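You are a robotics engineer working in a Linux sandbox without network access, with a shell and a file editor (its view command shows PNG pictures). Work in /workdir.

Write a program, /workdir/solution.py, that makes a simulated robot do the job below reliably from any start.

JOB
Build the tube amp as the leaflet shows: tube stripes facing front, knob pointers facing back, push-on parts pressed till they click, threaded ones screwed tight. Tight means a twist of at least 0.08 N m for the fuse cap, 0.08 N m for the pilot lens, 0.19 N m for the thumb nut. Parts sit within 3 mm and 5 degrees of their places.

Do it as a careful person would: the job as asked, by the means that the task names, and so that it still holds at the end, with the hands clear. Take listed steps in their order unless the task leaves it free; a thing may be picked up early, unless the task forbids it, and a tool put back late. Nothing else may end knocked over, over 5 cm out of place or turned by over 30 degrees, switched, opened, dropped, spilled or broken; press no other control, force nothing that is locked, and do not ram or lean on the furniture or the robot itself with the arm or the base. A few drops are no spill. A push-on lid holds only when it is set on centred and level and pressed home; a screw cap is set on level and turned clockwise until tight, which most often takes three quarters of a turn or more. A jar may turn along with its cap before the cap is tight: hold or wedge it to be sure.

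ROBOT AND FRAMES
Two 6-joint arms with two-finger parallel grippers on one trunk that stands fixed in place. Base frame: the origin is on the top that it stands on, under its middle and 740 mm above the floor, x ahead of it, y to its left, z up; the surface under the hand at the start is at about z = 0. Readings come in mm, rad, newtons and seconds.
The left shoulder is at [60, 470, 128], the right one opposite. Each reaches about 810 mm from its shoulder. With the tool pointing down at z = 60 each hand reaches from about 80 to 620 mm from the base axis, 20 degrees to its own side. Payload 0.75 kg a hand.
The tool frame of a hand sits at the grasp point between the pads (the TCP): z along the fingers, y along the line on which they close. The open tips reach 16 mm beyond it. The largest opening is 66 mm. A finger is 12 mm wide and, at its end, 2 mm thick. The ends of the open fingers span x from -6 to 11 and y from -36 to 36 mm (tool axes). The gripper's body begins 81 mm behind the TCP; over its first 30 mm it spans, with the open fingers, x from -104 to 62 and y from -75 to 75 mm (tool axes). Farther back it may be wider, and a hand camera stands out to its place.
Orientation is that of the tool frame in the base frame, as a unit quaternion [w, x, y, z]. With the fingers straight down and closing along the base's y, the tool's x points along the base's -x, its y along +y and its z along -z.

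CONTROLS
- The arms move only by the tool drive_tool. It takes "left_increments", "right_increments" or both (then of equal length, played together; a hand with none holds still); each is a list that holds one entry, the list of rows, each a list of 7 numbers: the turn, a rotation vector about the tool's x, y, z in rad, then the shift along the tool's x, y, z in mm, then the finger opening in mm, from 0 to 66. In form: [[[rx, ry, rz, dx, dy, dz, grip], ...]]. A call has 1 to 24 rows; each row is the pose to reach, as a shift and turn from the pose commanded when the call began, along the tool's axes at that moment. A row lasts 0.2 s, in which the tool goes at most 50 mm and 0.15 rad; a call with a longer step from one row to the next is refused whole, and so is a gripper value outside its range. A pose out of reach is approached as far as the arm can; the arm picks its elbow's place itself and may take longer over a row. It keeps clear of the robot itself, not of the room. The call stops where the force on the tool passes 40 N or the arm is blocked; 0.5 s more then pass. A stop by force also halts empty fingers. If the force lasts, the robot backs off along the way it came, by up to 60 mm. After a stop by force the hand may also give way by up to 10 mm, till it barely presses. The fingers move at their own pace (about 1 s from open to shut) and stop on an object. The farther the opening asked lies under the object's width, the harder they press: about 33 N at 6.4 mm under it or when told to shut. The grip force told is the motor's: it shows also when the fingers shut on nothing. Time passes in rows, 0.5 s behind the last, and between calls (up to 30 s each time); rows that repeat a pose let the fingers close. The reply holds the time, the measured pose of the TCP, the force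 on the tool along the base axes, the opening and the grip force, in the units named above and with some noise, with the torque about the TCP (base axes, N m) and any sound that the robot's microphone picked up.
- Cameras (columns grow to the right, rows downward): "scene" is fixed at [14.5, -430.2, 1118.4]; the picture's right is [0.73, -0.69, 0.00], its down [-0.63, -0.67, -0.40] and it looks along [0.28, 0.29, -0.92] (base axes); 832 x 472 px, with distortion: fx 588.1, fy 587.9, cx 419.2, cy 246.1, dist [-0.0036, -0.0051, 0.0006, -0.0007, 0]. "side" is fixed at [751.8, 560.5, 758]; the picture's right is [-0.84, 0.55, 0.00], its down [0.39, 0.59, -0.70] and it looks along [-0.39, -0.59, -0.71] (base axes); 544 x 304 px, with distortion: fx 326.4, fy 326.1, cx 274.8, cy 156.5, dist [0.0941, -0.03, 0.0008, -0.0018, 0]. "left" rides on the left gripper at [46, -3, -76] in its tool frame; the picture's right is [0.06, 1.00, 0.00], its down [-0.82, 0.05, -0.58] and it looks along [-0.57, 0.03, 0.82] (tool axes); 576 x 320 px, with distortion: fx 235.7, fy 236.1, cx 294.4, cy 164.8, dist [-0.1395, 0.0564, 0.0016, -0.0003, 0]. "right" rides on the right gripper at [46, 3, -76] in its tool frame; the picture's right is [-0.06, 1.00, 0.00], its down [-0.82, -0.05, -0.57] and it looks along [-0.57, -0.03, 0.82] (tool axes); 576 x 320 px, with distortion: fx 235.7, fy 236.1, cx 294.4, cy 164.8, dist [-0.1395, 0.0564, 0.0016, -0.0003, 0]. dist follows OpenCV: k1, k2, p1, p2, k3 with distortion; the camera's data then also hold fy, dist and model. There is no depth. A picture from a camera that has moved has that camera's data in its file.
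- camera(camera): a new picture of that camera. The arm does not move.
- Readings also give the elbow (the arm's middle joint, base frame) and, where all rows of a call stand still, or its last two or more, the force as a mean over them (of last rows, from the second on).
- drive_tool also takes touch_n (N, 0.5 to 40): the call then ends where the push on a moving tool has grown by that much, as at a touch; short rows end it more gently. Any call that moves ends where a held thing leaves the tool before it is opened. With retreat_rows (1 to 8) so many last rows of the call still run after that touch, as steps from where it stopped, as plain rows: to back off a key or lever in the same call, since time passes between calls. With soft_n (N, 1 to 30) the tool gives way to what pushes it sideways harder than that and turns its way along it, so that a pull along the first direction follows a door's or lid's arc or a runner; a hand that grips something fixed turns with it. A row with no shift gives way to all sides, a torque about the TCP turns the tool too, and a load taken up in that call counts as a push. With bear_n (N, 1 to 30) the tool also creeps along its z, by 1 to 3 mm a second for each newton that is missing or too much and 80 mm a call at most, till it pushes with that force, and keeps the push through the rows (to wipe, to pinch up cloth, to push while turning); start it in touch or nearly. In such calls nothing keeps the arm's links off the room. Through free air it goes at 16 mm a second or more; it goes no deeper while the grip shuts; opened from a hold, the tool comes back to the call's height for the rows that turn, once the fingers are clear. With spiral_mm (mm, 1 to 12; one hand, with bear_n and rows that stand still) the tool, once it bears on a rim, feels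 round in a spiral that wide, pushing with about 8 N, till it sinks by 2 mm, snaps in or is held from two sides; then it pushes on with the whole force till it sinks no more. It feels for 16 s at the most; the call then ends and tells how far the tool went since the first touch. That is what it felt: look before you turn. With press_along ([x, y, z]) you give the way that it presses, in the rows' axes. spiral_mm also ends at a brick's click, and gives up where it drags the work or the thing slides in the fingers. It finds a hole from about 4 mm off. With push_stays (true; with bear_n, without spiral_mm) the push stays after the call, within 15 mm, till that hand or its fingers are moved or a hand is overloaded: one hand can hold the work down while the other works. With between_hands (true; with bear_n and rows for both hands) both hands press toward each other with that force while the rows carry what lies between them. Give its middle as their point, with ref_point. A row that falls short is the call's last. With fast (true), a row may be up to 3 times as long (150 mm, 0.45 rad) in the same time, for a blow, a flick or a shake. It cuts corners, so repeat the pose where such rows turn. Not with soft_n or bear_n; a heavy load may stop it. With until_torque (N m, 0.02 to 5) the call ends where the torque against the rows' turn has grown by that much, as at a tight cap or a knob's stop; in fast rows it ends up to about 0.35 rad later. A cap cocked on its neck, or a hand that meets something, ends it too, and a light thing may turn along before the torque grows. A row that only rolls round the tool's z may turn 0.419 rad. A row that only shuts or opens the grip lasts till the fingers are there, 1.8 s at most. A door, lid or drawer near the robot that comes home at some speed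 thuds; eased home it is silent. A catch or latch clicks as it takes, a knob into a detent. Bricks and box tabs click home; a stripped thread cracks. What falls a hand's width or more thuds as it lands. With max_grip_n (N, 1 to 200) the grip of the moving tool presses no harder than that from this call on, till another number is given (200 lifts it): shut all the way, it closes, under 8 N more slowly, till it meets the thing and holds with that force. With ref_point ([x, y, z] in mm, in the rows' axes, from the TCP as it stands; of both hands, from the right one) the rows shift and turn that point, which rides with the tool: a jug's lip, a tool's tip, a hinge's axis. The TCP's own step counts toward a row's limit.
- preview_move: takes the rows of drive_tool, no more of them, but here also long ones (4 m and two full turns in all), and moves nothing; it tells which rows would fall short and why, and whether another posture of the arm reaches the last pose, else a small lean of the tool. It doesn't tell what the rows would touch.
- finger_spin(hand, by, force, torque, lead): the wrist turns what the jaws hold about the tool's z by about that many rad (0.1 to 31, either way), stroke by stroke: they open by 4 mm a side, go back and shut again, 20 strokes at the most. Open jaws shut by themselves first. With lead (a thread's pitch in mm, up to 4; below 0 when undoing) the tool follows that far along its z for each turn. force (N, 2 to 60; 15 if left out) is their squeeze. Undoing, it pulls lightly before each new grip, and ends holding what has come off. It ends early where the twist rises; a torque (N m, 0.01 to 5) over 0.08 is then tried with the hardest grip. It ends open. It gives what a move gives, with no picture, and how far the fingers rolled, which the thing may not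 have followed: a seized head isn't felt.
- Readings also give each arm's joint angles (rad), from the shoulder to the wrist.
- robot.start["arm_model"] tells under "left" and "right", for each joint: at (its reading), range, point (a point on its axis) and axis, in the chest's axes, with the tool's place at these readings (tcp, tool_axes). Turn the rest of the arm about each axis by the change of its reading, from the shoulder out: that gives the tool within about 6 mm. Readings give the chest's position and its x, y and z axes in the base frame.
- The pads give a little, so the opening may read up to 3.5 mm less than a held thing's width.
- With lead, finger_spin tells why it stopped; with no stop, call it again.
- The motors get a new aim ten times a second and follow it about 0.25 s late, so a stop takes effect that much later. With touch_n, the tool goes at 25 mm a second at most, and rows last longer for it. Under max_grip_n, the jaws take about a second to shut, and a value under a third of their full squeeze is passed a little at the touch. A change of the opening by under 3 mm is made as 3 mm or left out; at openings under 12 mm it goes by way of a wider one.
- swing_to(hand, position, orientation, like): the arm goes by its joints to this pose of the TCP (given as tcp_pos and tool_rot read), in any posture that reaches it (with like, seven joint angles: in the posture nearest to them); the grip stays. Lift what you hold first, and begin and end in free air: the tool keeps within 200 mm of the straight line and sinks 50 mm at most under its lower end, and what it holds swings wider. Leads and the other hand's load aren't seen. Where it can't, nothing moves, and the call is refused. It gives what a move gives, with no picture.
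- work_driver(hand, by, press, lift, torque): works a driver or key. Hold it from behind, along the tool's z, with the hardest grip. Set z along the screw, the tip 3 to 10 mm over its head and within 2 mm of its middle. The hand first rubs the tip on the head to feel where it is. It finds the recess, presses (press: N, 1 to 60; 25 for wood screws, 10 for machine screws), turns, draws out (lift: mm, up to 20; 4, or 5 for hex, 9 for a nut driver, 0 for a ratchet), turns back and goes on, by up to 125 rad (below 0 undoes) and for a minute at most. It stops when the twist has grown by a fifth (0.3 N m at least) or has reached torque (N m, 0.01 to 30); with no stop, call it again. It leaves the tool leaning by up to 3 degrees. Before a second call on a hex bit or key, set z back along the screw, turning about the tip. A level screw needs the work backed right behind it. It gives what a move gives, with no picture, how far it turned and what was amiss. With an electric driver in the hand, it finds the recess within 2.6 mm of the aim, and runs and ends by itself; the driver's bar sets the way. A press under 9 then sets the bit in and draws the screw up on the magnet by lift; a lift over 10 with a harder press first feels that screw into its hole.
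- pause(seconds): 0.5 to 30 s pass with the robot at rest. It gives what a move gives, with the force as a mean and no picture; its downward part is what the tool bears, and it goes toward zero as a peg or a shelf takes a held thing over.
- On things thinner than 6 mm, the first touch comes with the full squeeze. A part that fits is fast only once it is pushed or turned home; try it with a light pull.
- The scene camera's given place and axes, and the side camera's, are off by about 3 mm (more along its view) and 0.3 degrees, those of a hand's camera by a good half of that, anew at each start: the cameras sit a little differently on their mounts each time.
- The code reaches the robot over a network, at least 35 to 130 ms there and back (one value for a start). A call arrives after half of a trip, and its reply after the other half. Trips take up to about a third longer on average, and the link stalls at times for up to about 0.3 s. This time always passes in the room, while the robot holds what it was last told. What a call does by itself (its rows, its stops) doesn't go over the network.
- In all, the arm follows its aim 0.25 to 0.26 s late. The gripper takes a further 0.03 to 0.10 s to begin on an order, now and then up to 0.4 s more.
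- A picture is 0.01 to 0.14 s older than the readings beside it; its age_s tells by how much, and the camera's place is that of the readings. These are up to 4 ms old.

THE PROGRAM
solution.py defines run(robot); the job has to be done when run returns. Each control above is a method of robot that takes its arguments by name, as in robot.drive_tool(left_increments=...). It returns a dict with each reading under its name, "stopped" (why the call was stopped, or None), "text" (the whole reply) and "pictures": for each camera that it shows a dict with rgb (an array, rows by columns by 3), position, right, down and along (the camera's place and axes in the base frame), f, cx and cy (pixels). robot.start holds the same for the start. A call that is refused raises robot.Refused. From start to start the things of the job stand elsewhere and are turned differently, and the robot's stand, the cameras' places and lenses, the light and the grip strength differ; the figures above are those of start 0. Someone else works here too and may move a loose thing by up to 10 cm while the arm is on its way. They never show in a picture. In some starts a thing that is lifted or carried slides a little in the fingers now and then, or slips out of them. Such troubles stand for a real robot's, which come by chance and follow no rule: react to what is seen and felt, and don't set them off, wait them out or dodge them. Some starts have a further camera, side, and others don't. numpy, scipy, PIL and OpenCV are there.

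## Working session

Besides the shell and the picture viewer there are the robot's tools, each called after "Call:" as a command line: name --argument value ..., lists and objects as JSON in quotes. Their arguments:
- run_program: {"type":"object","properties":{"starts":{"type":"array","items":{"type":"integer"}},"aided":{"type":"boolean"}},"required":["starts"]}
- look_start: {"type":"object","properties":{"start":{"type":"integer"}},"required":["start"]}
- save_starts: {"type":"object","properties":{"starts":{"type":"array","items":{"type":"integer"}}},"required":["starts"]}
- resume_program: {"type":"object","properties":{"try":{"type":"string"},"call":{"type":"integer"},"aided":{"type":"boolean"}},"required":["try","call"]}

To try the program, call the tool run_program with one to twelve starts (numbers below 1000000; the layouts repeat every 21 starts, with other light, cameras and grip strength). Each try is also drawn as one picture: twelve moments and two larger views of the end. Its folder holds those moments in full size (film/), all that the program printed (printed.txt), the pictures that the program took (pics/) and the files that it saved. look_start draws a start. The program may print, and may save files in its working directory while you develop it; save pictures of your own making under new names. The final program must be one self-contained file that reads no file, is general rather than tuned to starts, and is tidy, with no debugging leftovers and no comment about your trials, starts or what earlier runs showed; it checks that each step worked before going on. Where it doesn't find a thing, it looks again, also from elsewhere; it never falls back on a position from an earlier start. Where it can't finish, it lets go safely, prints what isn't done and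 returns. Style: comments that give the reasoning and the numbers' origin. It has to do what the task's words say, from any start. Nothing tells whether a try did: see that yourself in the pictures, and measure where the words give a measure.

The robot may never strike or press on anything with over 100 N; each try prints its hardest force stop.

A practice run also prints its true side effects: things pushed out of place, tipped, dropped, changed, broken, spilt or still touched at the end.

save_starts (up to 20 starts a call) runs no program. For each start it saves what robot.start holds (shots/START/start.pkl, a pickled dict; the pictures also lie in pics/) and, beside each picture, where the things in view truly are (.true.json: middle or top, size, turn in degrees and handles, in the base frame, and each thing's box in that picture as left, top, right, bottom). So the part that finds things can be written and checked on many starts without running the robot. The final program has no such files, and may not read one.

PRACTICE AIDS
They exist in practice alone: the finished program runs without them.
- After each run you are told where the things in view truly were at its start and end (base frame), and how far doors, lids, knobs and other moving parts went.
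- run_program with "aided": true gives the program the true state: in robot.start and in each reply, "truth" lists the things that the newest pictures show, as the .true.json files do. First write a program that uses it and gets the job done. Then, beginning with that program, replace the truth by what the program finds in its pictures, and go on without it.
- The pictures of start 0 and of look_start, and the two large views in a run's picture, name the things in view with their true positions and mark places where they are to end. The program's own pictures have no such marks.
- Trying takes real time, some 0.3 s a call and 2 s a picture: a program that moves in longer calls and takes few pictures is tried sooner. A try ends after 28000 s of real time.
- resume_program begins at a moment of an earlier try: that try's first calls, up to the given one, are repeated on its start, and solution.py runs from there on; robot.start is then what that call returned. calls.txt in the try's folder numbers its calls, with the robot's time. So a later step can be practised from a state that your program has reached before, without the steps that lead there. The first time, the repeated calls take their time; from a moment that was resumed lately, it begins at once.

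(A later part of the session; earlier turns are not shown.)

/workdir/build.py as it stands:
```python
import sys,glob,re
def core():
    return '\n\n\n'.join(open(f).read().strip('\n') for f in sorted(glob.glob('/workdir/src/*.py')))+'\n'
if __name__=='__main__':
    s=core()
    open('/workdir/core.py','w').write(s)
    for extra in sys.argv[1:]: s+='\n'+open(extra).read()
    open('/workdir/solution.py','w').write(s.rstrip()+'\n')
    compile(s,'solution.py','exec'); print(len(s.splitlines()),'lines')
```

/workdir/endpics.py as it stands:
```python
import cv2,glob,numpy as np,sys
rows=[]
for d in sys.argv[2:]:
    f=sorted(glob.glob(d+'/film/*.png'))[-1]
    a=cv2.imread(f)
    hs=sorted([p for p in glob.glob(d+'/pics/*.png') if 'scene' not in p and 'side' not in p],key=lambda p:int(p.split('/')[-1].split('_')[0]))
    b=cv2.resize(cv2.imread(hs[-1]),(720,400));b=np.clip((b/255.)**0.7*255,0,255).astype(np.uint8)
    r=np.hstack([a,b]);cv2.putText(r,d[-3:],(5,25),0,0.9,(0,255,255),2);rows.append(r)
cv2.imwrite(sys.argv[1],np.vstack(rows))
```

View /tmp/endA.png

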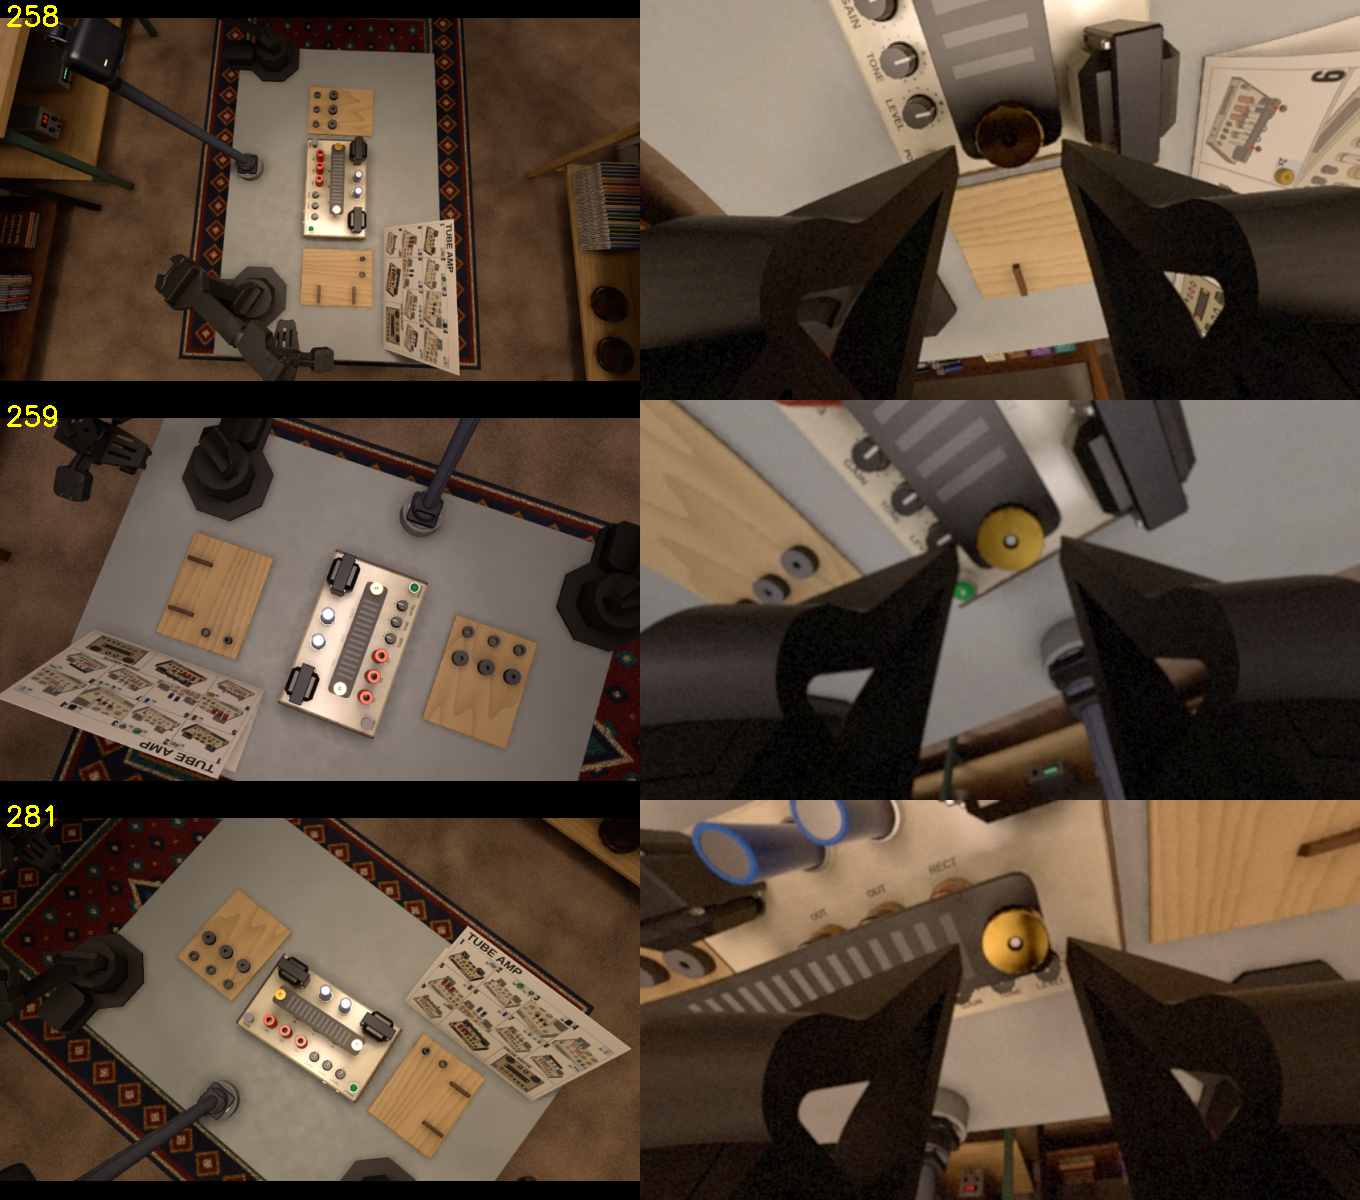

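View /tmp/endB.png

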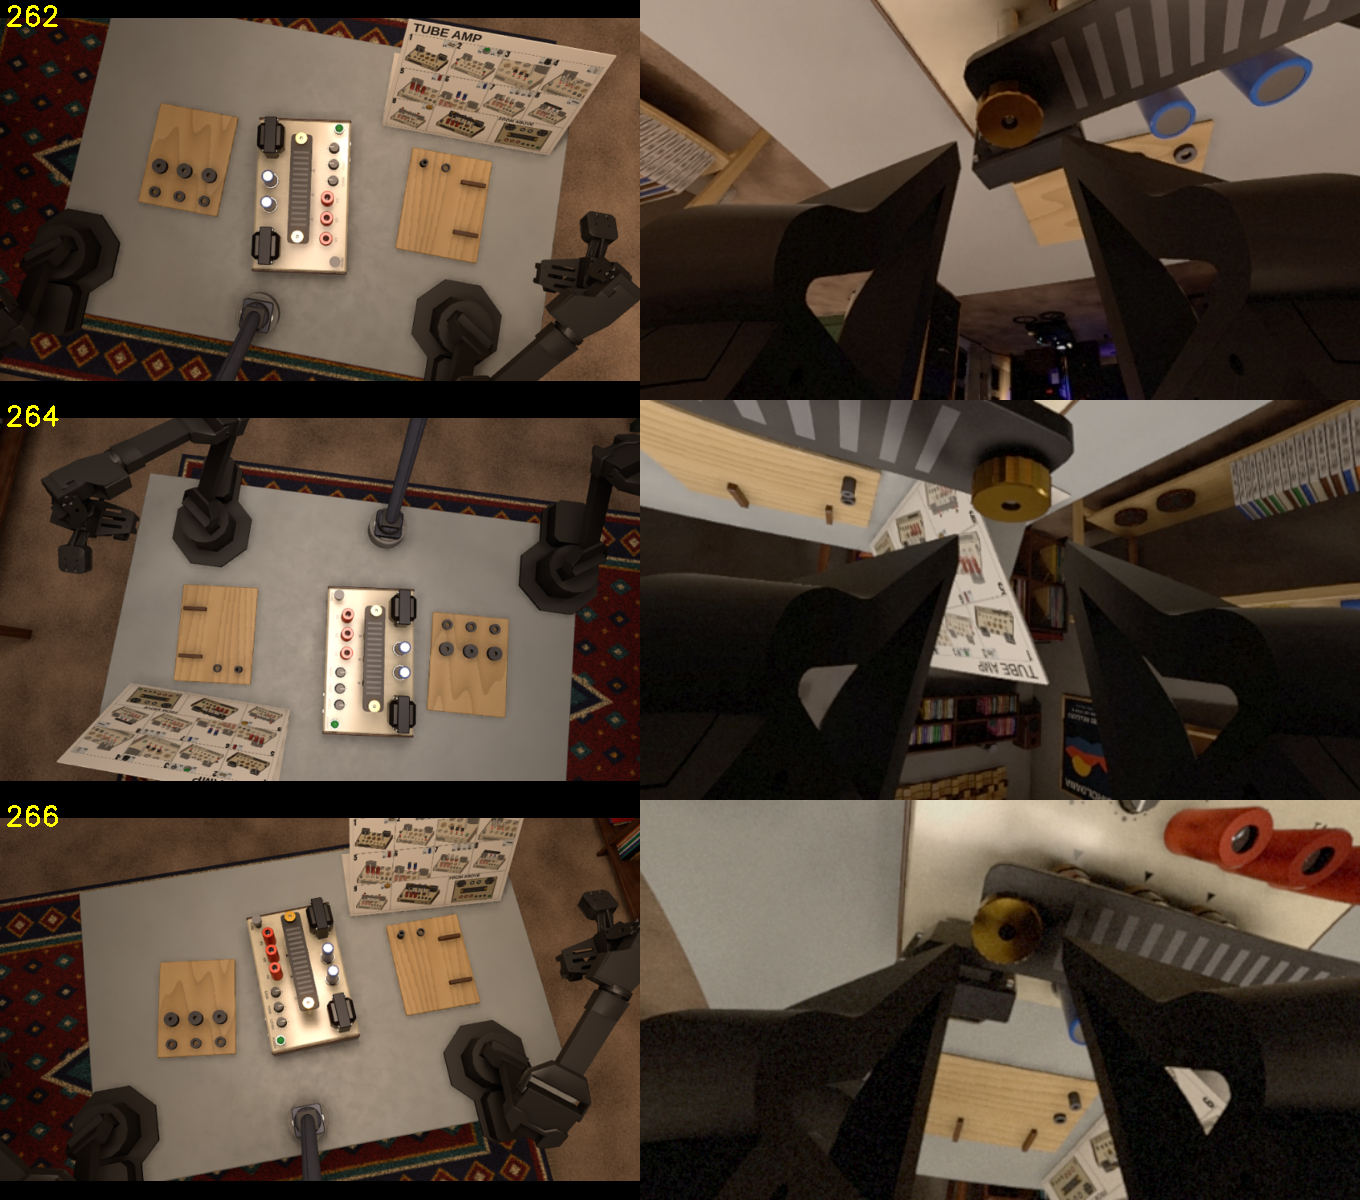

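```bash
cd /workdir && while pgrep -f "fake.py" >/dev/null && [ $SECONDS -lt 300 ]; do if ! ps aux | grep "[f]ake.py 119" | grep -v "pgrep\|bash" >/dev/null; then break; fi; sleep 3; done; tail -8 /tmp/fake.log; python3 build.py; cmp solution.py /tmp/solution_056.py && echo same; diff /tmp/solution_053.py solution.py; grep -n "open(\|pickle\|truth" solution.py; free -m; ps aux --sort=-rss | head -4 | cut -c1-200
```

```text
2476 lines
same
26a27
> BATCH = 1000  # so many poses are weighed at a time, which keeps the memory small
163a165,167
>     if len(sets) > BATCH:
>         gaps = [clearance(solids, sets[start:start + BATCH], radii) for start in range(0, len(sets), BATCH)]
>         return np.concatenate(gaps).reshape(centres.shape[:-2])
1177,1178c1181,1183
<         some = weight > 0
<         if some.any():
---
>         seen = np.flatnonzero(weight > 0)
>         for start in range(0, len(seen), BATCH):
>             some = seen[start:start + BATCH]
1211c1216
<     to_origin, tries = shift(z=-kind.core), int(6000 / kind.size)
---
>     to_origin, tries = shift(z=-kind.core), int(20000 / kind.size)  # a larger part is tried in more turns, so at fewer places
2038a2044,2046
>         # A thread that has caught keeps the part on its axis, which the camera tells within 2.5 mm. Turned on loose, it would fall off.
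>         if part.seat and norm(place_of(part.frame - part.seat.frame)[:2]) > 3.2:
>             raise Trouble(f"the {kind.name} leans in its seat")
               total        used        free      shared  buff/cache   available
Mem:            3984         469        3241          13         532        3515
Swap:              0           0           0
USER       PID %CPU %MEM    VSZ   RSS TTY      STAT START   TIME COMMAND
root         1  0.6  0.3  67488 14772 ?        S<Ll Dec29   8:15 /process_api --firecracker-init --addr 0.0.0.0:2024 --max-ws-buffer-size 32768 --block-local-connections --log-vsock-port 5002 --contro
```

```bash
cd /workdir && timeout 200 tail --pid=1210 -f /dev/null; tail -8 /tmp/fake.log; cmp solution.py /tmp/solution_056.py && echo same
```

```text
119
   138s calls 877 rows 7489 pics 228
same
```

Call:
run_program --starts '[267,268,269,270,271,272,282,284]'

```text
start 267: the program ran to its end; ended at 2828 s after 1340 calls; force stops 0; side effects: none; picture: runs/058_start267/film.png
truly, at the start (base frame, mm): amp chassis middle [305.0, -60.0, 90.0], turned 0.0 degrees; tube guard middle [340.0, -455.0, 24.0], turned 0.0 degrees; small tube middle [240.0, 307.0, 38.0], turned -90.0 degrees; tube shield middle [432.0, 158.0, 23.0], turned -75.0 degrees; small tube middle [240.0, 245.0, 38.0], turned -90.0 degrees; tube shield middle [368.0, 244.0, 39.0], turned -90.0 degrees; small tube middle [240.0, 183.0, 38.0], turned -90.0 degrees; tube shield middle [368.0, 182.0, 39.0], turned -90.0 degrees; power tube middle [304.0, 244.0, 56.0], turned -65.0 degrees; power tube middle [304.0, 182.0, 56.0], turned -125.0 degrees; rectifier tube middle [304.0, 306.0, 52.0], turned -75.0 degrees; filter capacitor middle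 [358.0, 324.0, 22.0], turned -32.0 degrees; filter capacitor middle [432.0, 213.0, 46.0], turned -90.0 degrees; amp knob middle [245.0, -327.0, 17.0], turned -140.0 degrees; amp knob middle [305.0, -327.0, 17.0], turned -60.0 degrees; amp knob middle [365.0, -327.0, 17.0], turned -20.0 degrees
truly, at the end (base frame, mm): amp chassis middle [305.0, -60.0, 90.0], turned 0.0 degrees; tube guard middle [304.0, -61.0, 164.0], turned 180.0 degrees; small tube middle [201.0, -120.0, 86.0], turned -102.0 degrees; tube shield middle [293.0, -120.0, 87.0], turned 100.0 degrees; small tube middle [293.0, -120.0, 86.0], turned 132.0 degrees; tube shield middle [247.0, -120.0, 87.0], turned -71.0 degrees; small tube middle [247.0, -120.0, 86.0], turned -59.0 degrees; tube shield middle [201.0, -120.0, 87.0], turned 171.0 degrees; power tube middle [305.0, -60.0, 103.0], turned 2.0 degrees; power tube middle [247.0, -60.0, 103.0], turned -1.0 degrees; rectifier tube middle [363.0, -60.0, 99.0], turned 0.0 degrees; filter capacitor middle [334.0, 14.0, 94.0], turned 31.0 degrees; filter capacitor middle [276.0, 14.0, 94.0], turned 153.0 degrees; amp knob middle [339.0, -132.0, 68.0], turned 1.0 degrees; amp knob middle [378.0, -132.0, 68.0], turned 0.0 degrees; amp knob middle [417.0, -133.0, 68.0], turned -1.0 degrees
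Trouble: the power tube faces the wrong way.
Trouble: the rectifier faces the wrong way.
The amp is built.

start 268: the program ran to its end; ended at 2978 s after 1385 calls; force stops 0; side effects: none; picture: runs/058_start268/film.png
truly, at the start (base frame, mm): amp chassis middle [268.0, -47.0, 90.0], turned 7.0 degrees; tube guard middle [340.0, -455.0, 24.0], turned 0.0 degrees; small tube middle [244.0, 307.0, 38.0], turned -90.0 degrees; tube shield middle [368.0, 317.0, 23.0], turned -79.0 degrees; small tube middle [244.0, 245.0, 38.0], turned -90.0 degrees; tube shield middle [372.0, 245.0, 39.0], turned -90.0 degrees; small tube middle [244.0, 183.0, 38.0], turned -90.0 degrees; tube shield middle [449.0, 186.0, 23.0], turned -129.0 degrees; power tube middle [308.0, 245.0, 56.0], turned -65.0 degrees; power tube middle [308.0, 183.0, 56.0], turned -125.0 degrees; rectifier tube middle [308.0, 307.0, 52.0], turned -75.0 degrees; filter capacitor middle [463.0, 330.0, 22.0], turned -82.0 degrees; filter capacitor middle [433.0, 244.0, 22.0], turned -51.0 degrees; amp knob middle [244.0, -314.0, 17.0], turned 150.0 degrees; amp knob middle [305.0, -327.0, 17.0], turned -60.0 degrees; amp knob middle [365.0, -327.0, 17.0], turned -20.0 degrees
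truly, at the end (base frame, mm): amp chassis middle [268.0, -47.0, 90.0], turned 6.0 degrees; tube guard middle [267.0, -47.0, 164.0], turned 7.0 degrees; small tube middle [217.0, -113.0, 86.0], turned -171.0 degrees; tube shield middle [171.0, -118.0, 87.0], turned -147.0 degrees; small tube middle [262.0, -107.0, 86.0], turned 105.0 degrees; tube shield middle [262.0, -108.0, 87.0], turned -25.0 degrees; small tube middle [171.0, -118.0, 86.0], turned -144.0 degrees; tube shield middle [217.0, -113.0, 87.0], turned -107.0 degrees; power tube middle [210.0, -54.0, 103.0], turned 7.0 degrees; power tube middle [268.0, -47.0, 103.0], turned 5.0 degrees; rectifier tube middle [325.0, -40.0, 99.0], turned 6.0 degrees; filter capacitor middle [230.0, 23.0, 94.0], turned 78.0 degrees; filter capacitor middle [288.0, 30.0, 94.0], turned 73.0 degrees; amp knob middle [348.0, -110.0, 68.0], turned 6.0 degrees; amp knob middle [387.0, -106.0, 68.0], turned 7.0 degrees; amp knob middle [310.0, -115.0, 68.0], turned 6.0 degrees
Trouble: a knob is not where it seemed to be.
The amp is built.

start 269: the program ran to its end; ended at 2972 s after 1413 calls; force stops 0; side effects: none; picture: runs/058_start269/film.png
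truly, at the start (base frame, mm): amp chassis middle [382.0, -22.0, 90.0], turned -175.0 degrees; tube guard middle [340.0, -455.0, 24.0], turned 0.0 degrees; small tube middle [241.0, 313.0, 38.0], turned -92.0 degrees; tube shield middle [410.0, 161.0, 23.0], turned 0.0 degrees; small tube middle [239.0, 251.0, 38.0], turned -92.0 degrees; tube shield middle [401.0, 281.0, 23.0], turned -142.0 degrees; small tube middle [237.0, 189.0, 38.0], turned -92.0 degrees; tube shield middle [365.0, 185.0, 39.0], turned -92.0 degrees; power tube middle [303.0, 249.0, 56.0], turned -67.0 degrees; power tube middle [301.0, 187.0, 56.0], turned -127.0 degrees; rectifier tube middle [305.0, 311.0, 52.0], turned -77.0 degrees; filter capacitor middle [401.0, 480.0, 14.0], turned -79.0 degrees; filter capacitor middle [430.0, 213.0, 46.0], turned -92.0 degrees; amp knob middle [245.0, -327.0, 17.0], turned -140.0 degrees; amp knob middle [305.0, -327.0, 17.0], turned -60.0 degrees; amp knob middle [365.0, -327.0, 17.0], turned -20.0 degrees
truly, at the end (base frame, mm): amp chassis middle [382.0, -22.0, 90.0], turned -175.0 degrees; tube guard middle [383.0, -21.0, 164.0], turned 5.0 degrees; small tube middle [389.0, 39.0, 86.0], turned -64.0 degrees; tube shield middle [389.0, 39.0, 87.0], turned 133.0 degrees; small tube middle [480.0, 48.0, 86.0], turned -61.0 degrees; tube shield middle [481.0, 47.0, 87.0], turned 146.0 degrees; small tube middle [435.0, 43.0, 86.0], turned -118.0 degrees; tube shield middle [435.0, 43.0, 87.0], turned -70.0 degrees; power tube middle [440.0, -16.0, 103.0], turned -175.0 degrees; power tube middle [382.0, -22.0, 103.0], turned -176.0 degrees; rectifier tube middle [325.0, -27.0, 99.0], turned -175.0 degrees; filter capacitor middle [360.0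, -98.0, 94.0], turned -79.0 degrees; filter capacitor middle [418.0, -93.0, 94.0], turned -64.0 degrees; amp knob middle [303.0, 44.0, 68.0], turned -174.0 degrees; amp knob middle [342.0, 47.0, 68.0], turned -173.0 degrees; amp knob middle [264.0, 40.0, 68.0], turned -174.0 degrees
The amp is built.

start 270: the program ran to its end; ended at 2883 s after 1298 calls; force stops 0; side effects: none; picture: runs/058_start270/film.png
truly, at the start (base frame, mm): amp chassis middle [320.0, -77.0, 90.0], turned -90.0 degrees; tube guard middle [350.0, -460.0, 24.0], turned -3.0 degrees; small tube middle [244.0, 307.0, 38.0], turned -90.0 degrees; tube shield middle [446.0, 325.0, 23.0], turned -175.0 degrees; small tube middle [244.0, 245.0, 38.0], turned -90.0 degrees; tube shield middle [438.0, 123.0, 15.0], turned -105.0 degrees; small tube middle [244.0, 183.0, 38.0], turned -90.0 degrees; tube shield middle [386.0, 179.0, 23.0], turned -93.0 degrees; power tube middle [308.0, 245.0, 56.0], turned -65.0 degrees; power tube middle [308.0, 183.0, 56.0], turned -125.0 degrees; rectifier tube middle [308.0, 307.0, 52.0], turned -75.0 degrees; filter capacitor middle [400.0, 335.0, 22.0], turned 33.0 degrees; filter capacitor middle [365.0, 279.0, 22.0], turned 120.0 degrees; amp knob middle [261.0, -328.0, 17.0], turned -143.0 degrees; amp knob middle [321.0, -331.0, 17.0], turned -63.0 degrees; amp knob middle [381.0, -334.0, 17.0], turned -23.0 degrees
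truly, at the end (base frame, mm): amp chassis middle [320.0, -77.0, 90.0], turned -90.0 degrees; tube guard middle [319.0, -76.0, 164.0], turned 90.0 degrees; small tube middle [260.0, -19.0, 86.0], turned -92.0 degrees; tube shield middle [260.0, -65.0, 87.0], turned -160.0 degrees; small tube middle [260.0, 27.0, 86.0], turned -69.0 degrees; tube shield middle [260.0, -19.0, 87.0], turned -96.0 degrees; small tube middle [260.0, -65.0, 86.0], turned 170.0 degrees; tube shield middle [260.0, 27.0, 87.0], turned 73.0 degrees; power tube middle [320.0, -19.0, 103.0], turned -90.0 degrees; power tube middle [320.0, -77.0, 103.0], turned -90.0 degrees; rectifier tube middle [320.0, -135.0, 99.0], turned -90.0 degrees; filter capacitor middle [394.0, -48.0, 94.0], turned -39.0 degrees; filter capacitor middle [394.0, -106.0, 94.0], turned 92.0 degrees; amp knob middle [248.0, -150.0, 68.0], turned -91.0 degrees; amp knob middle [248.0, -189.0, 68.0], turned -90.0 degrees; amp knob middle [248.0, -111.0, 68.0], turned -90.0 degrees
Trouble: the left arm was stopped on its way: stopped in row 6 (left hand): the held thing left the tool; the commanded pose is now the measured one.
The amp is built.

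start 271: the program ran to its end; ended at 2784 s after 1273 calls; force stops 0; side effects: none; picture: runs/058_start271/film.png
truly, at the start (base frame, mm): amp chassis middle [285.0, -42.0, 90.0], turned -7.0 degrees; tube guard middle [341.0, -447.0, 24.0], turned -1.0 degrees; small tube middle [244.0, 307.0, 38.0], turned -90.0 degrees; tube shield middle [378.0, 341.0, 23.0], turned 91.0 degrees; small tube middle [244.0, 245.0, 38.0], turned -90.0 degrees; tube shield middle [443.0, 329.0, 23.0], turned -128.0 degrees; small tube middle [244.0, 183.0, 38.0], turned -90.0 degrees; tube shield middle [398.0, 147.0, 23.0], turned 55.0 degrees; power tube middle [308.0, 245.0, 56.0], turned -65.0 degrees; power tube middle [308.0, 183.0, 56.0], turned -125.0 degrees; rectifier tube middle [308.0, 307.0, 52.0], turned -75.0 degrees; filter capacitor middle [391.0, 238.0, 22.0], turned -50.0 degrees; filter capacitor middle [158.0, 359.0, 14.0], turned -4.0 degrees; amp knob middle [248.0, -318.0, 17.0], turned -141.0 degrees; amp knob middle [308.0, -319.0, 17.0], turned -61.0 degrees; amp knob middle [368.0, -320.0, 17.0], turned -21.0 degrees
truly, at the end (base frame, mm): amp chassis middle [285.0, -42.0, 90.0], turned -7.0 degrees; tube guard middle [286.0, -42.0, 164.0], turned 174.0 degrees; small tube middle [221.0, -95.0, 86.0], turned 134.0 degrees; tube shield middle [175.0, -90.0, 87.0], turned 144.0 degrees; small tube middle [175.0, -90.0, 86.0], turned -130.0 degrees; tube shield middle [221.0, -95.0, 87.0], turned 166.0 degrees; small tube middle [267.0, -100.0, 86.0], turned -180.0 degrees; tube shield middle [267.0, -100.0, 87.0], turned 117.0 degrees; power tube middle [228.0, -36.0, 103.0], turned -7.0 degrees; power tube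 middle [285.0, -42.0, 103.0], turned -5.0 degrees; rectifier tube middle [343.0, -49.0, 99.0], turned -7.0 degrees; filter capacitor middle [265.0, 35.0, 94.0], turned 38.0 degrees; filter capacitor middle [323.0, 28.0, 94.0], turned -98.0 degrees; amp knob middle [389.0, -126.0, 68.0], turned -5.0 degrees; amp knob middle [311.0, -118.0, 68.0], turned -6.0 degrees; amp knob middle [350.0, -122.0, 68.0], turned -7.0 degrees
Trouble: the power tube faces the wrong way.
The amp is built.

start 272: the program ran to its end; ended at 2899 s after 1375 calls; force stops 0; side effects: none; picture: runs/058_start272/film.png
truly, at the start (base frame, mm): amp chassis middle [286.0, -33.0, 90.0], turned 14.0 degrees; tube guard middle [340.0, -405.0, 24.0], turned 0.0 degrees; small tube middle [229.0, 360.0, 38.0], turned -90.0 degrees; tube shield middle [378.0, 515.0, 15.0], turned 75.0 degrees; small tube middle [229.0, 298.0, 38.0], turned -90.0 degrees; tube shield middle [352.0, 237.0, 23.0], turned -113.0 degrees; small tube middle [229.0, 236.0, 38.0], turned -90.0 degrees; tube shield middle [419.0, 313.0, 23.0], turned -174.0 degrees; power tube middle [293.0, 298.0, 56.0], turned -65.0 degrees; power tube middle [293.0, 236.0, 56.0], turned -125.0 degrees; rectifier tube middle [293.0, 360.0, 52.0], turned -75.0 degrees; filter capacitor middle [366.0, 142.0, 14.0], turned 41.0 degrees; filter capacitor middle [423.0, 393.0, 22.0], turned -56.0 degrees; amp knob middle [245.0, -277.0, 17.0], turned -140.0 degrees; amp knob middle [305.0, -277.0, 17.0], turned -60.0 degrees; amp knob middle [365.0, -277.0, 17.0], turned -20.0 degrees
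truly, at the end (base frame, mm): amp chassis middle [286.0, -33.0, 90.0], turned 14.0 degrees; tube guard middle [286.0, -34.0, 164.0], turned 14.0 degrees; small tube middle [289.0, -94.0, 86.0], turned 132.0 degrees; tube shield middle [199.0, -117.0, 87.0], turned 87.0 degrees; small tube middle [244.0, -106.0, 86.0], turned -179.0 degrees; tube shield middle [289.0, -94.0, 87.0], turned 124.0 degrees; small tube middle [199.0, -117.0, 86.0], turned -129.0 degrees; tube shield middle [244.0, -106.0, 87.0], turned -24.0 degrees; power tube middle [286.0, -33.0, 103.0], turned 13.0 degrees; power tube middle [229.0, -47.0, 103.0], turned 13.0 degrees; rectifier tube middle [342.0, -19.0, 99.0], turned 13.0 degrees; filter capacitor middle [295.0, 46.0, 94.0], turned 56.0 degrees; filter capacitor middle [239.0, 31.0, 94.0], turned 27.0 degrees; amp knob middle [374.0, -85.0, 68.0], turned 15.0 degrees; amp knob middle [412.0, -75.0, 68.0], turned 15.0 degrees; amp knob middle [336.0, -95.0, 68.0], turned 15.0 degrees
Trouble: the left arm was stopped on its way: stopped in row 6 (left hand): the held thing left the tool; the commanded pose is now the measured one.
Trouble: the power tube faces the wrong way.
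The amp is built.

start 282: the program ran to its end; ended at 6132 s after 2498 calls; force stops 0; side effects: none; picture: runs/058_start282/film.png
truly, at the start (base frame, mm): amp chassis middle [320.0, -44.0, 90.0], turned -169.0 degrees; tube guard middle [340.0, -455.0, 24.0], turned 0.0 degrees; small tube middle [231.0, 309.0, 38.0], turned -87.0 degrees; tube shield middle [376.0, 325.0, 23.0], turned 129.0 degrees; small tube middle [234.0, 247.0, 38.0], turned -87.0 degrees; tube shield middle [359.0, 199.0, 23.0], turned 9.0 degrees; small tube middle [237.0, 185.0, 38.0], turned -87.0 degrees; tube shield middle [436.0, 165.0, 23.0], turned -96.0 degrees; power tube middle [298.0, 250.0, 56.0], turned -62.0 degrees; power tube middle [301.0, 188.0, 56.0], turned -122.0 degrees; rectifier tube middle [294.0, 312.0, 52.0], turned -72.0 degrees; filter capacitor middle [438.0, 341.0, 22.0], turned 146.0 degrees; filter capacitor middle [429.0, 272.0, 22.0], turned 82.0 degrees; amp knob middle [250.0, -318.0, 17.0], turned -69.0 degrees; amp knob middle [305.0, -327.0, 17.0], turned -60.0 degrees; amp knob middle [365.0, -327.0, 17.0], turned -20.0 degrees
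truly, at the end (base frame, mm): amp chassis middle [320.0, -44.0, 90.0], turned -169.0 degrees; tube guard middle [319.0, -44.0, 164.0], turned -169.0 degrees; small tube middle [320.0, 17.0, 86.0], turned -15.0 degrees; tube shield middle [410.0, 35.0, 87.0], turned 121.0 degrees; small tube middle [365.0, 26.0, 86.0], turned -169.0 degrees; tube shield middle [320.0, 17.0, 87.0], turned 140.0 degrees; small tube middle [410.0, 35.0, 86.0], turned 129.0 degrees; tube shield middle [365.0, 26.0, 87.0], turned 115.0 degrees; power tube middle [376.0, -33.0, 103.0], turned -169.0 degrees; power tube middle [320.0, -44.0, 103.0], turned -169.0 degrees; rectifier tube middle [263.0, -55.0, 99.0], turned -169.0 degrees; filter capacitor middle [306.0, -122.0, 94.0], turned 79.0 degrees; filter capacitor middle [362.0, -111.0, 94.0], turned 89.0 degrees; amp knob middle [272.0, 20.0, 68.0], turned -169.0 degrees; amp knob middle [234.0, 13.0, 68.0], turned -168.0 degrees; amp knob middle [196.0, 5.0, 68.0], turned -170.0 degrees
Trouble: a knob is not where it seemed to be.
Trouble: the fingers missed the pilot lens.
Trouble: a pilot lens is not where it seemed to be.
Trouble: the pilot lens does not go into its place.
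The amp is built.

start 284: the program ran to its end; ended at 3212 s after 1535 calls; force stops 0; side effects: none; picture: runs/058_start284/film.png
truly, at the start (base frame, mm): amp chassis middle [313.0, -23.0, 90.0], turned -179.0 degrees; tube guard middle [341.0, -462.0, 24.0], turned 2.0 degrees; small tube middle [240.0, 314.0, 38.0], turned -92.0 degrees; tube shield middle [452.0, 339.0, 23.0], turned -82.0 degrees; small tube middle [237.0, 252.0, 38.0], turned -92.0 degrees; tube shield middle [395.0, 337.0, 23.0], turned 166.0 degrees; small tube middle [235.0, 191.0, 38.0], turned -92.0 degrees; tube shield middle [382.0, 236.0, 23.0], turned 91.0 degrees; power tube middle [301.0, 250.0, 56.0], turned -67.0 degrees; power tube middle [299.0, 188.0, 56.0], turned -127.0 degrees; rectifier tube middle [304.0, 312.0, 52.0], turned -77.0 degrees; filter capacitor middle [442.0, 165.0, 22.0], turned 81.0 degrees; filter capacitor middle [441.0, 255.0, 22.0], turned 150.0 degrees; amp knob middle [241.0, -337.0, 17.0], turned -138.0 degrees; amp knob middle [301.0, -335.0, 17.0], turned -58.0 degrees; amp knob middle [361.0, -333.0, 17.0], turned -18.0 degrees
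truly, at the end (base frame, mm): amp chassis middle [313.0, -23.0, 90.0], turned -178.0 degrees; tube guard middle [314.0, -23.0, 164.0], turned 2.0 degrees; small tube middle [324.0, 38.0, 86.0], turned 21.0 degrees; tube shield middle [416.0, 40.0, 87.0], turned 74.0 degrees; small tube middle [416.0, 40.0, 86.0], turned -72.0 degrees; tube shield middle [370.0, 39.0, 87.0], turned 119.0 degrees; small tube middle [370.0, 39.0, 86.0], turned -106.0 degrees; tube shield middle [324.0, 37.0, 87.0], turned 175.0 degrees; power tube middle [371.0, -21.0, 103.0], turned -179.0 degrees; power tube middle [313.0, -23.0, 103.0], turned -178.0 degrees; rectifier tube middle [255.0, -24.0, 99.0], turned -175.0 degrees; filter capacitor middle [286.0, -98.0, 94.0], turned 71.0 degrees; filter capacitor middle [344.0, -96.0, 94.0], turned 166.0 degrees; amp knob middle [200.0, 46.0, 68.0], turned -179.0 degrees; amp knob middle [239.0, 47.0, 68.0], turned -177.0 degrees; amp knob middle [278.0, 48.0, 68.0], turned -178.0 degrees
Trouble: a fuse cap is not where it seemed to be.
Trouble: the power tube faces the wrong way.
The amp is built.
```

```bash
cd /workdir && cmp solution.py /tmp/solution_056.py && echo "solution.py is the version that ran"; python3 endpics.py /tmp/endA.png runs/058_start{267,268,269,270}; python3 endpics.py /tmp/endB.png runs/058_start{271,272,282,284}; cat runs/055_start264/printed.txt runs/055_start266/printed.txt
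```

```text
solution.py is the version that ran
Trouble: a knob is not where it seemed to be.
Trouble: the shield does not go into its place.
The amp is built.
The amp is built.
```

View /tmp/endA.png

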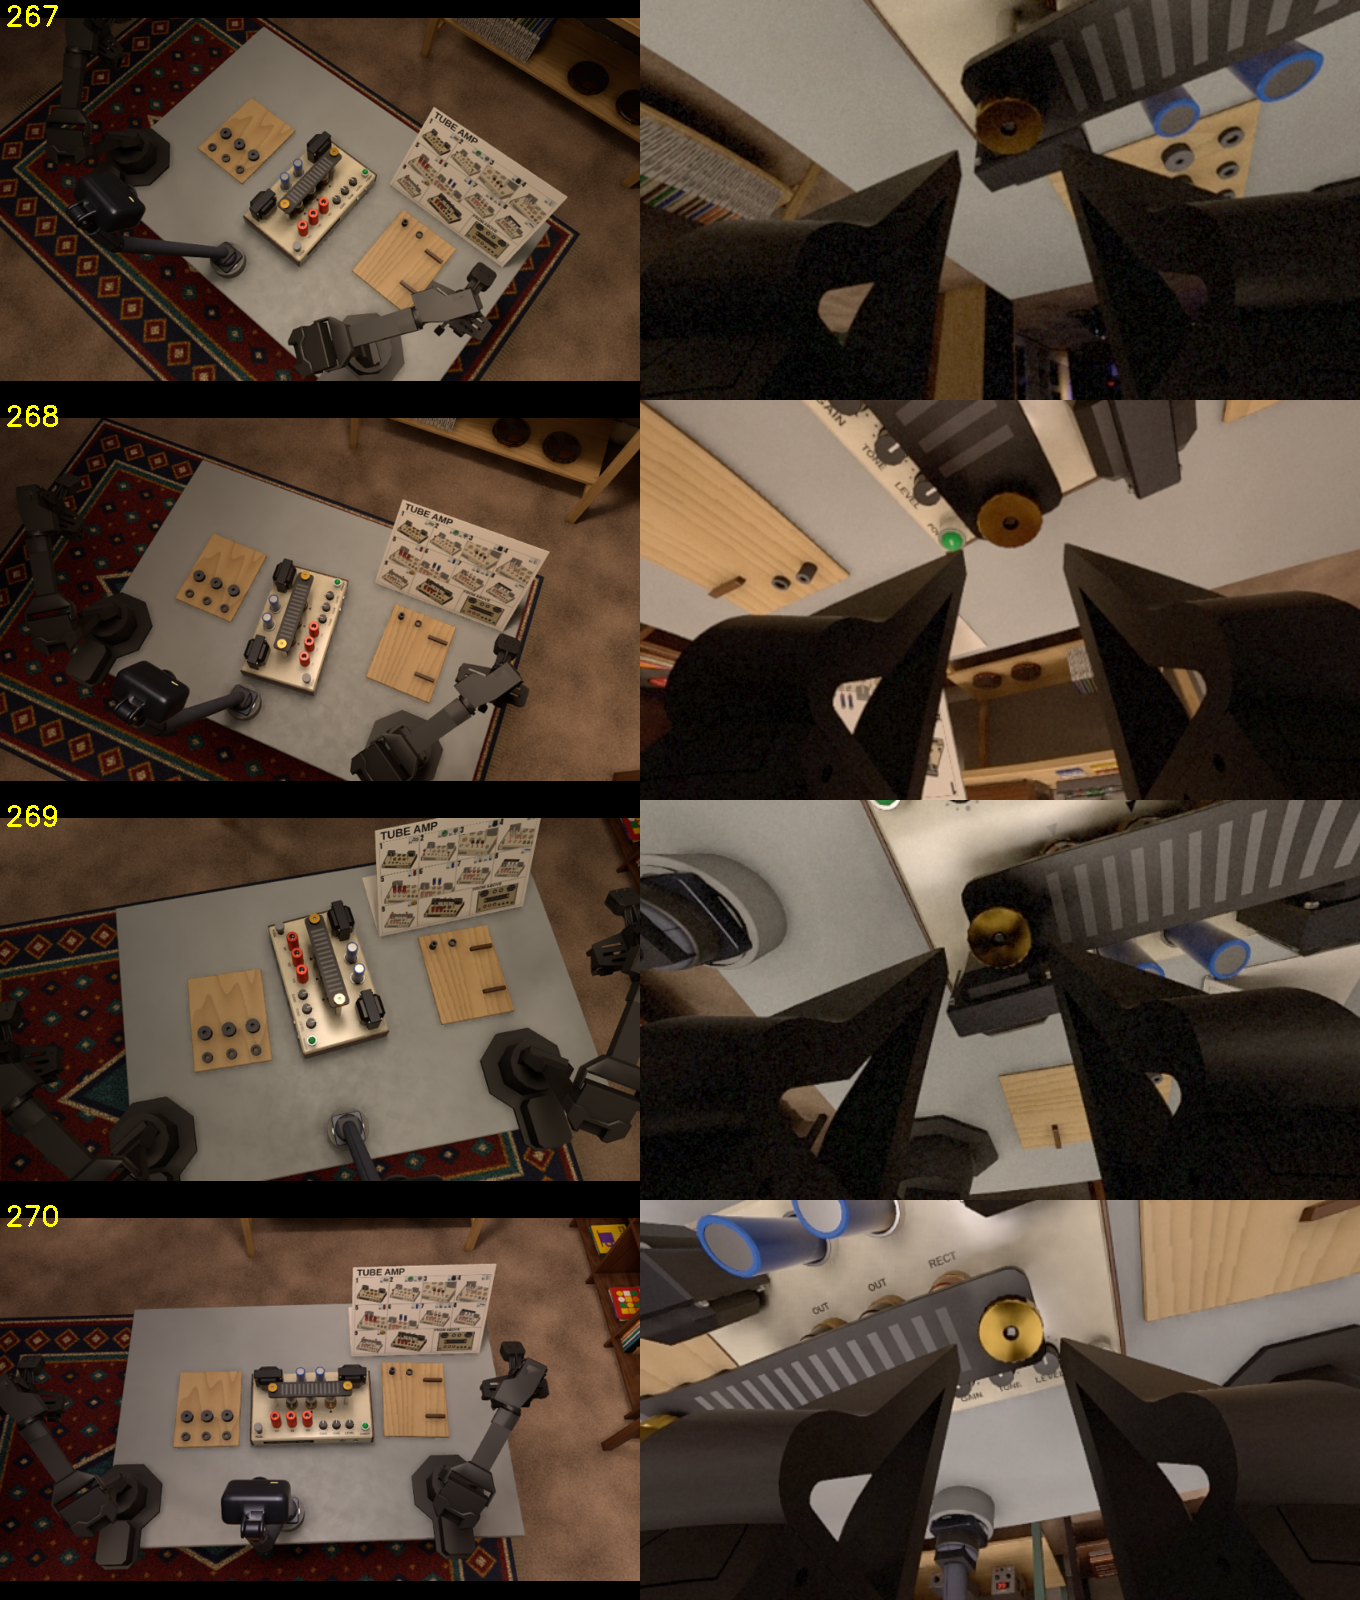

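View /tmp/endB.png

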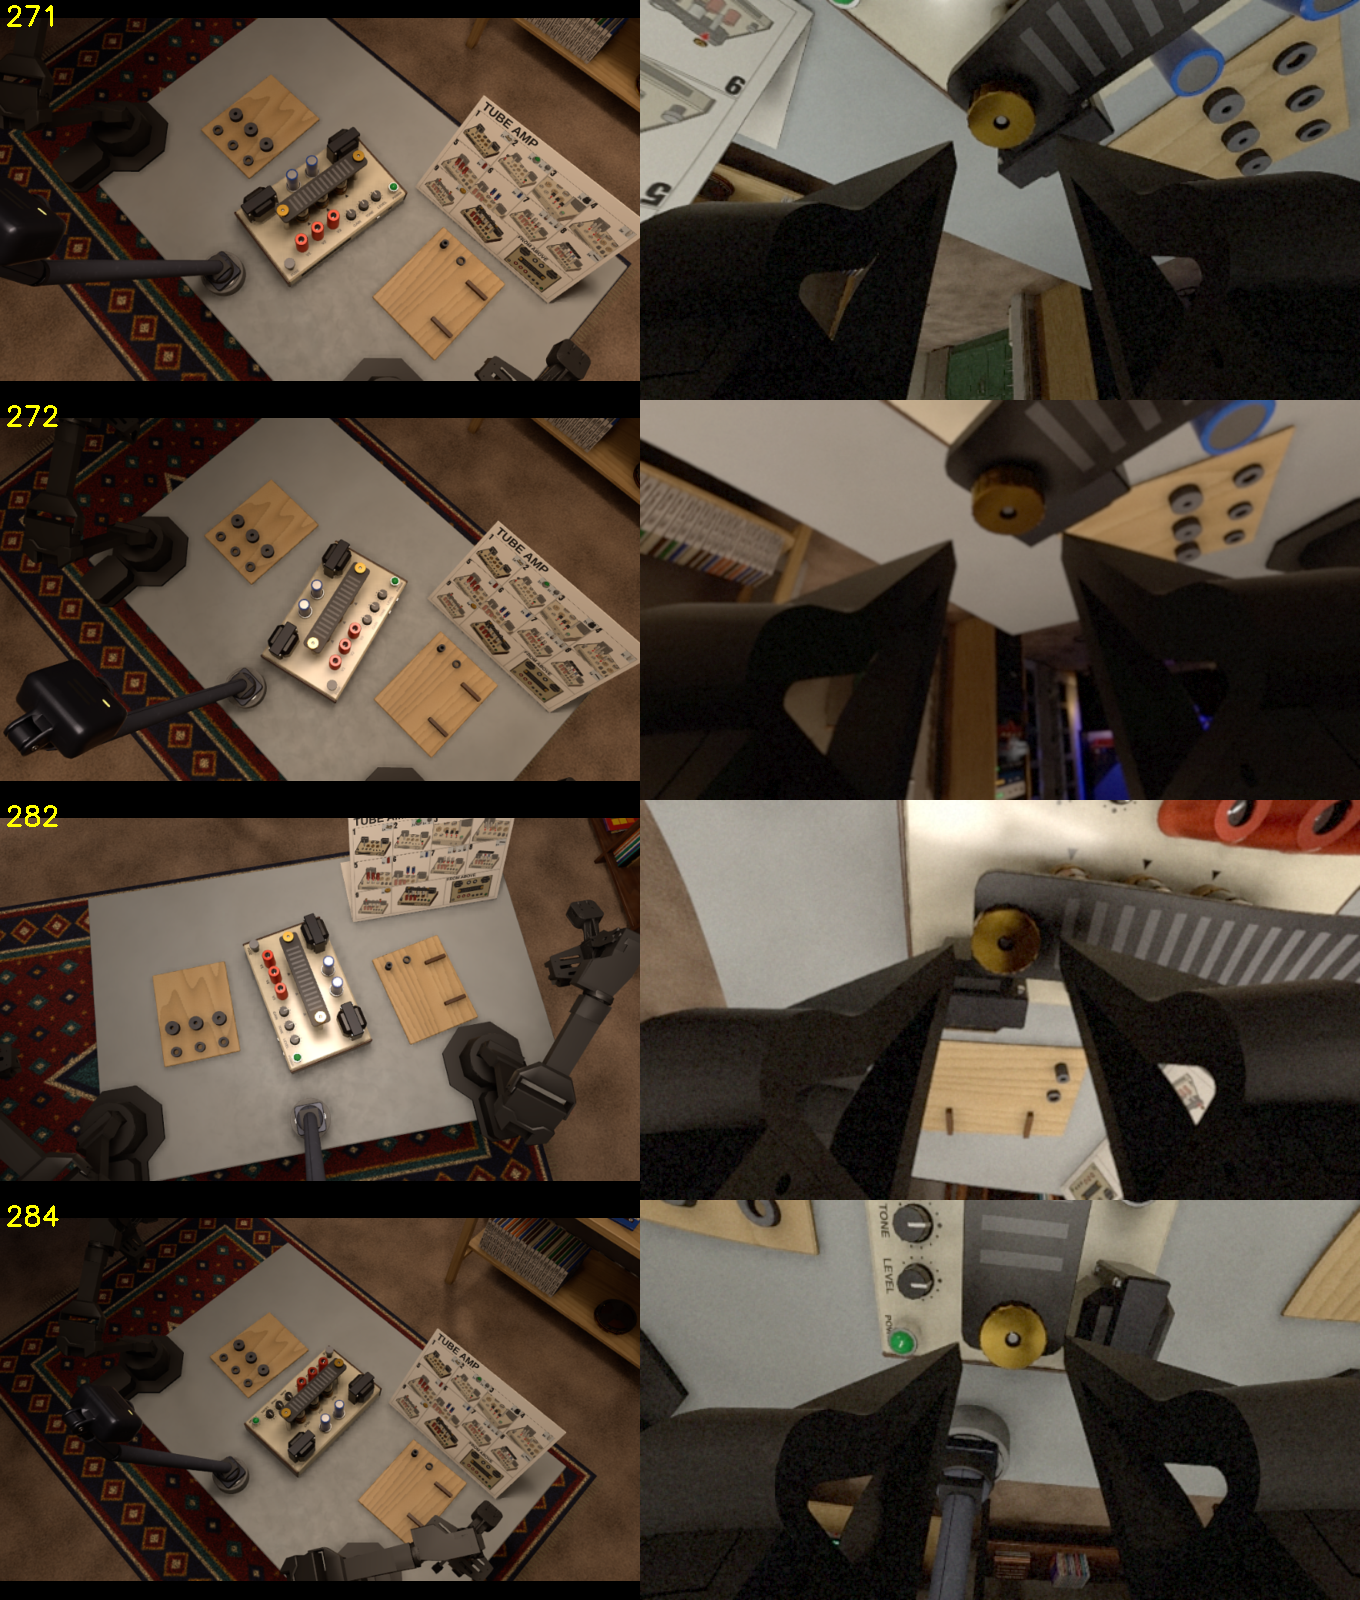

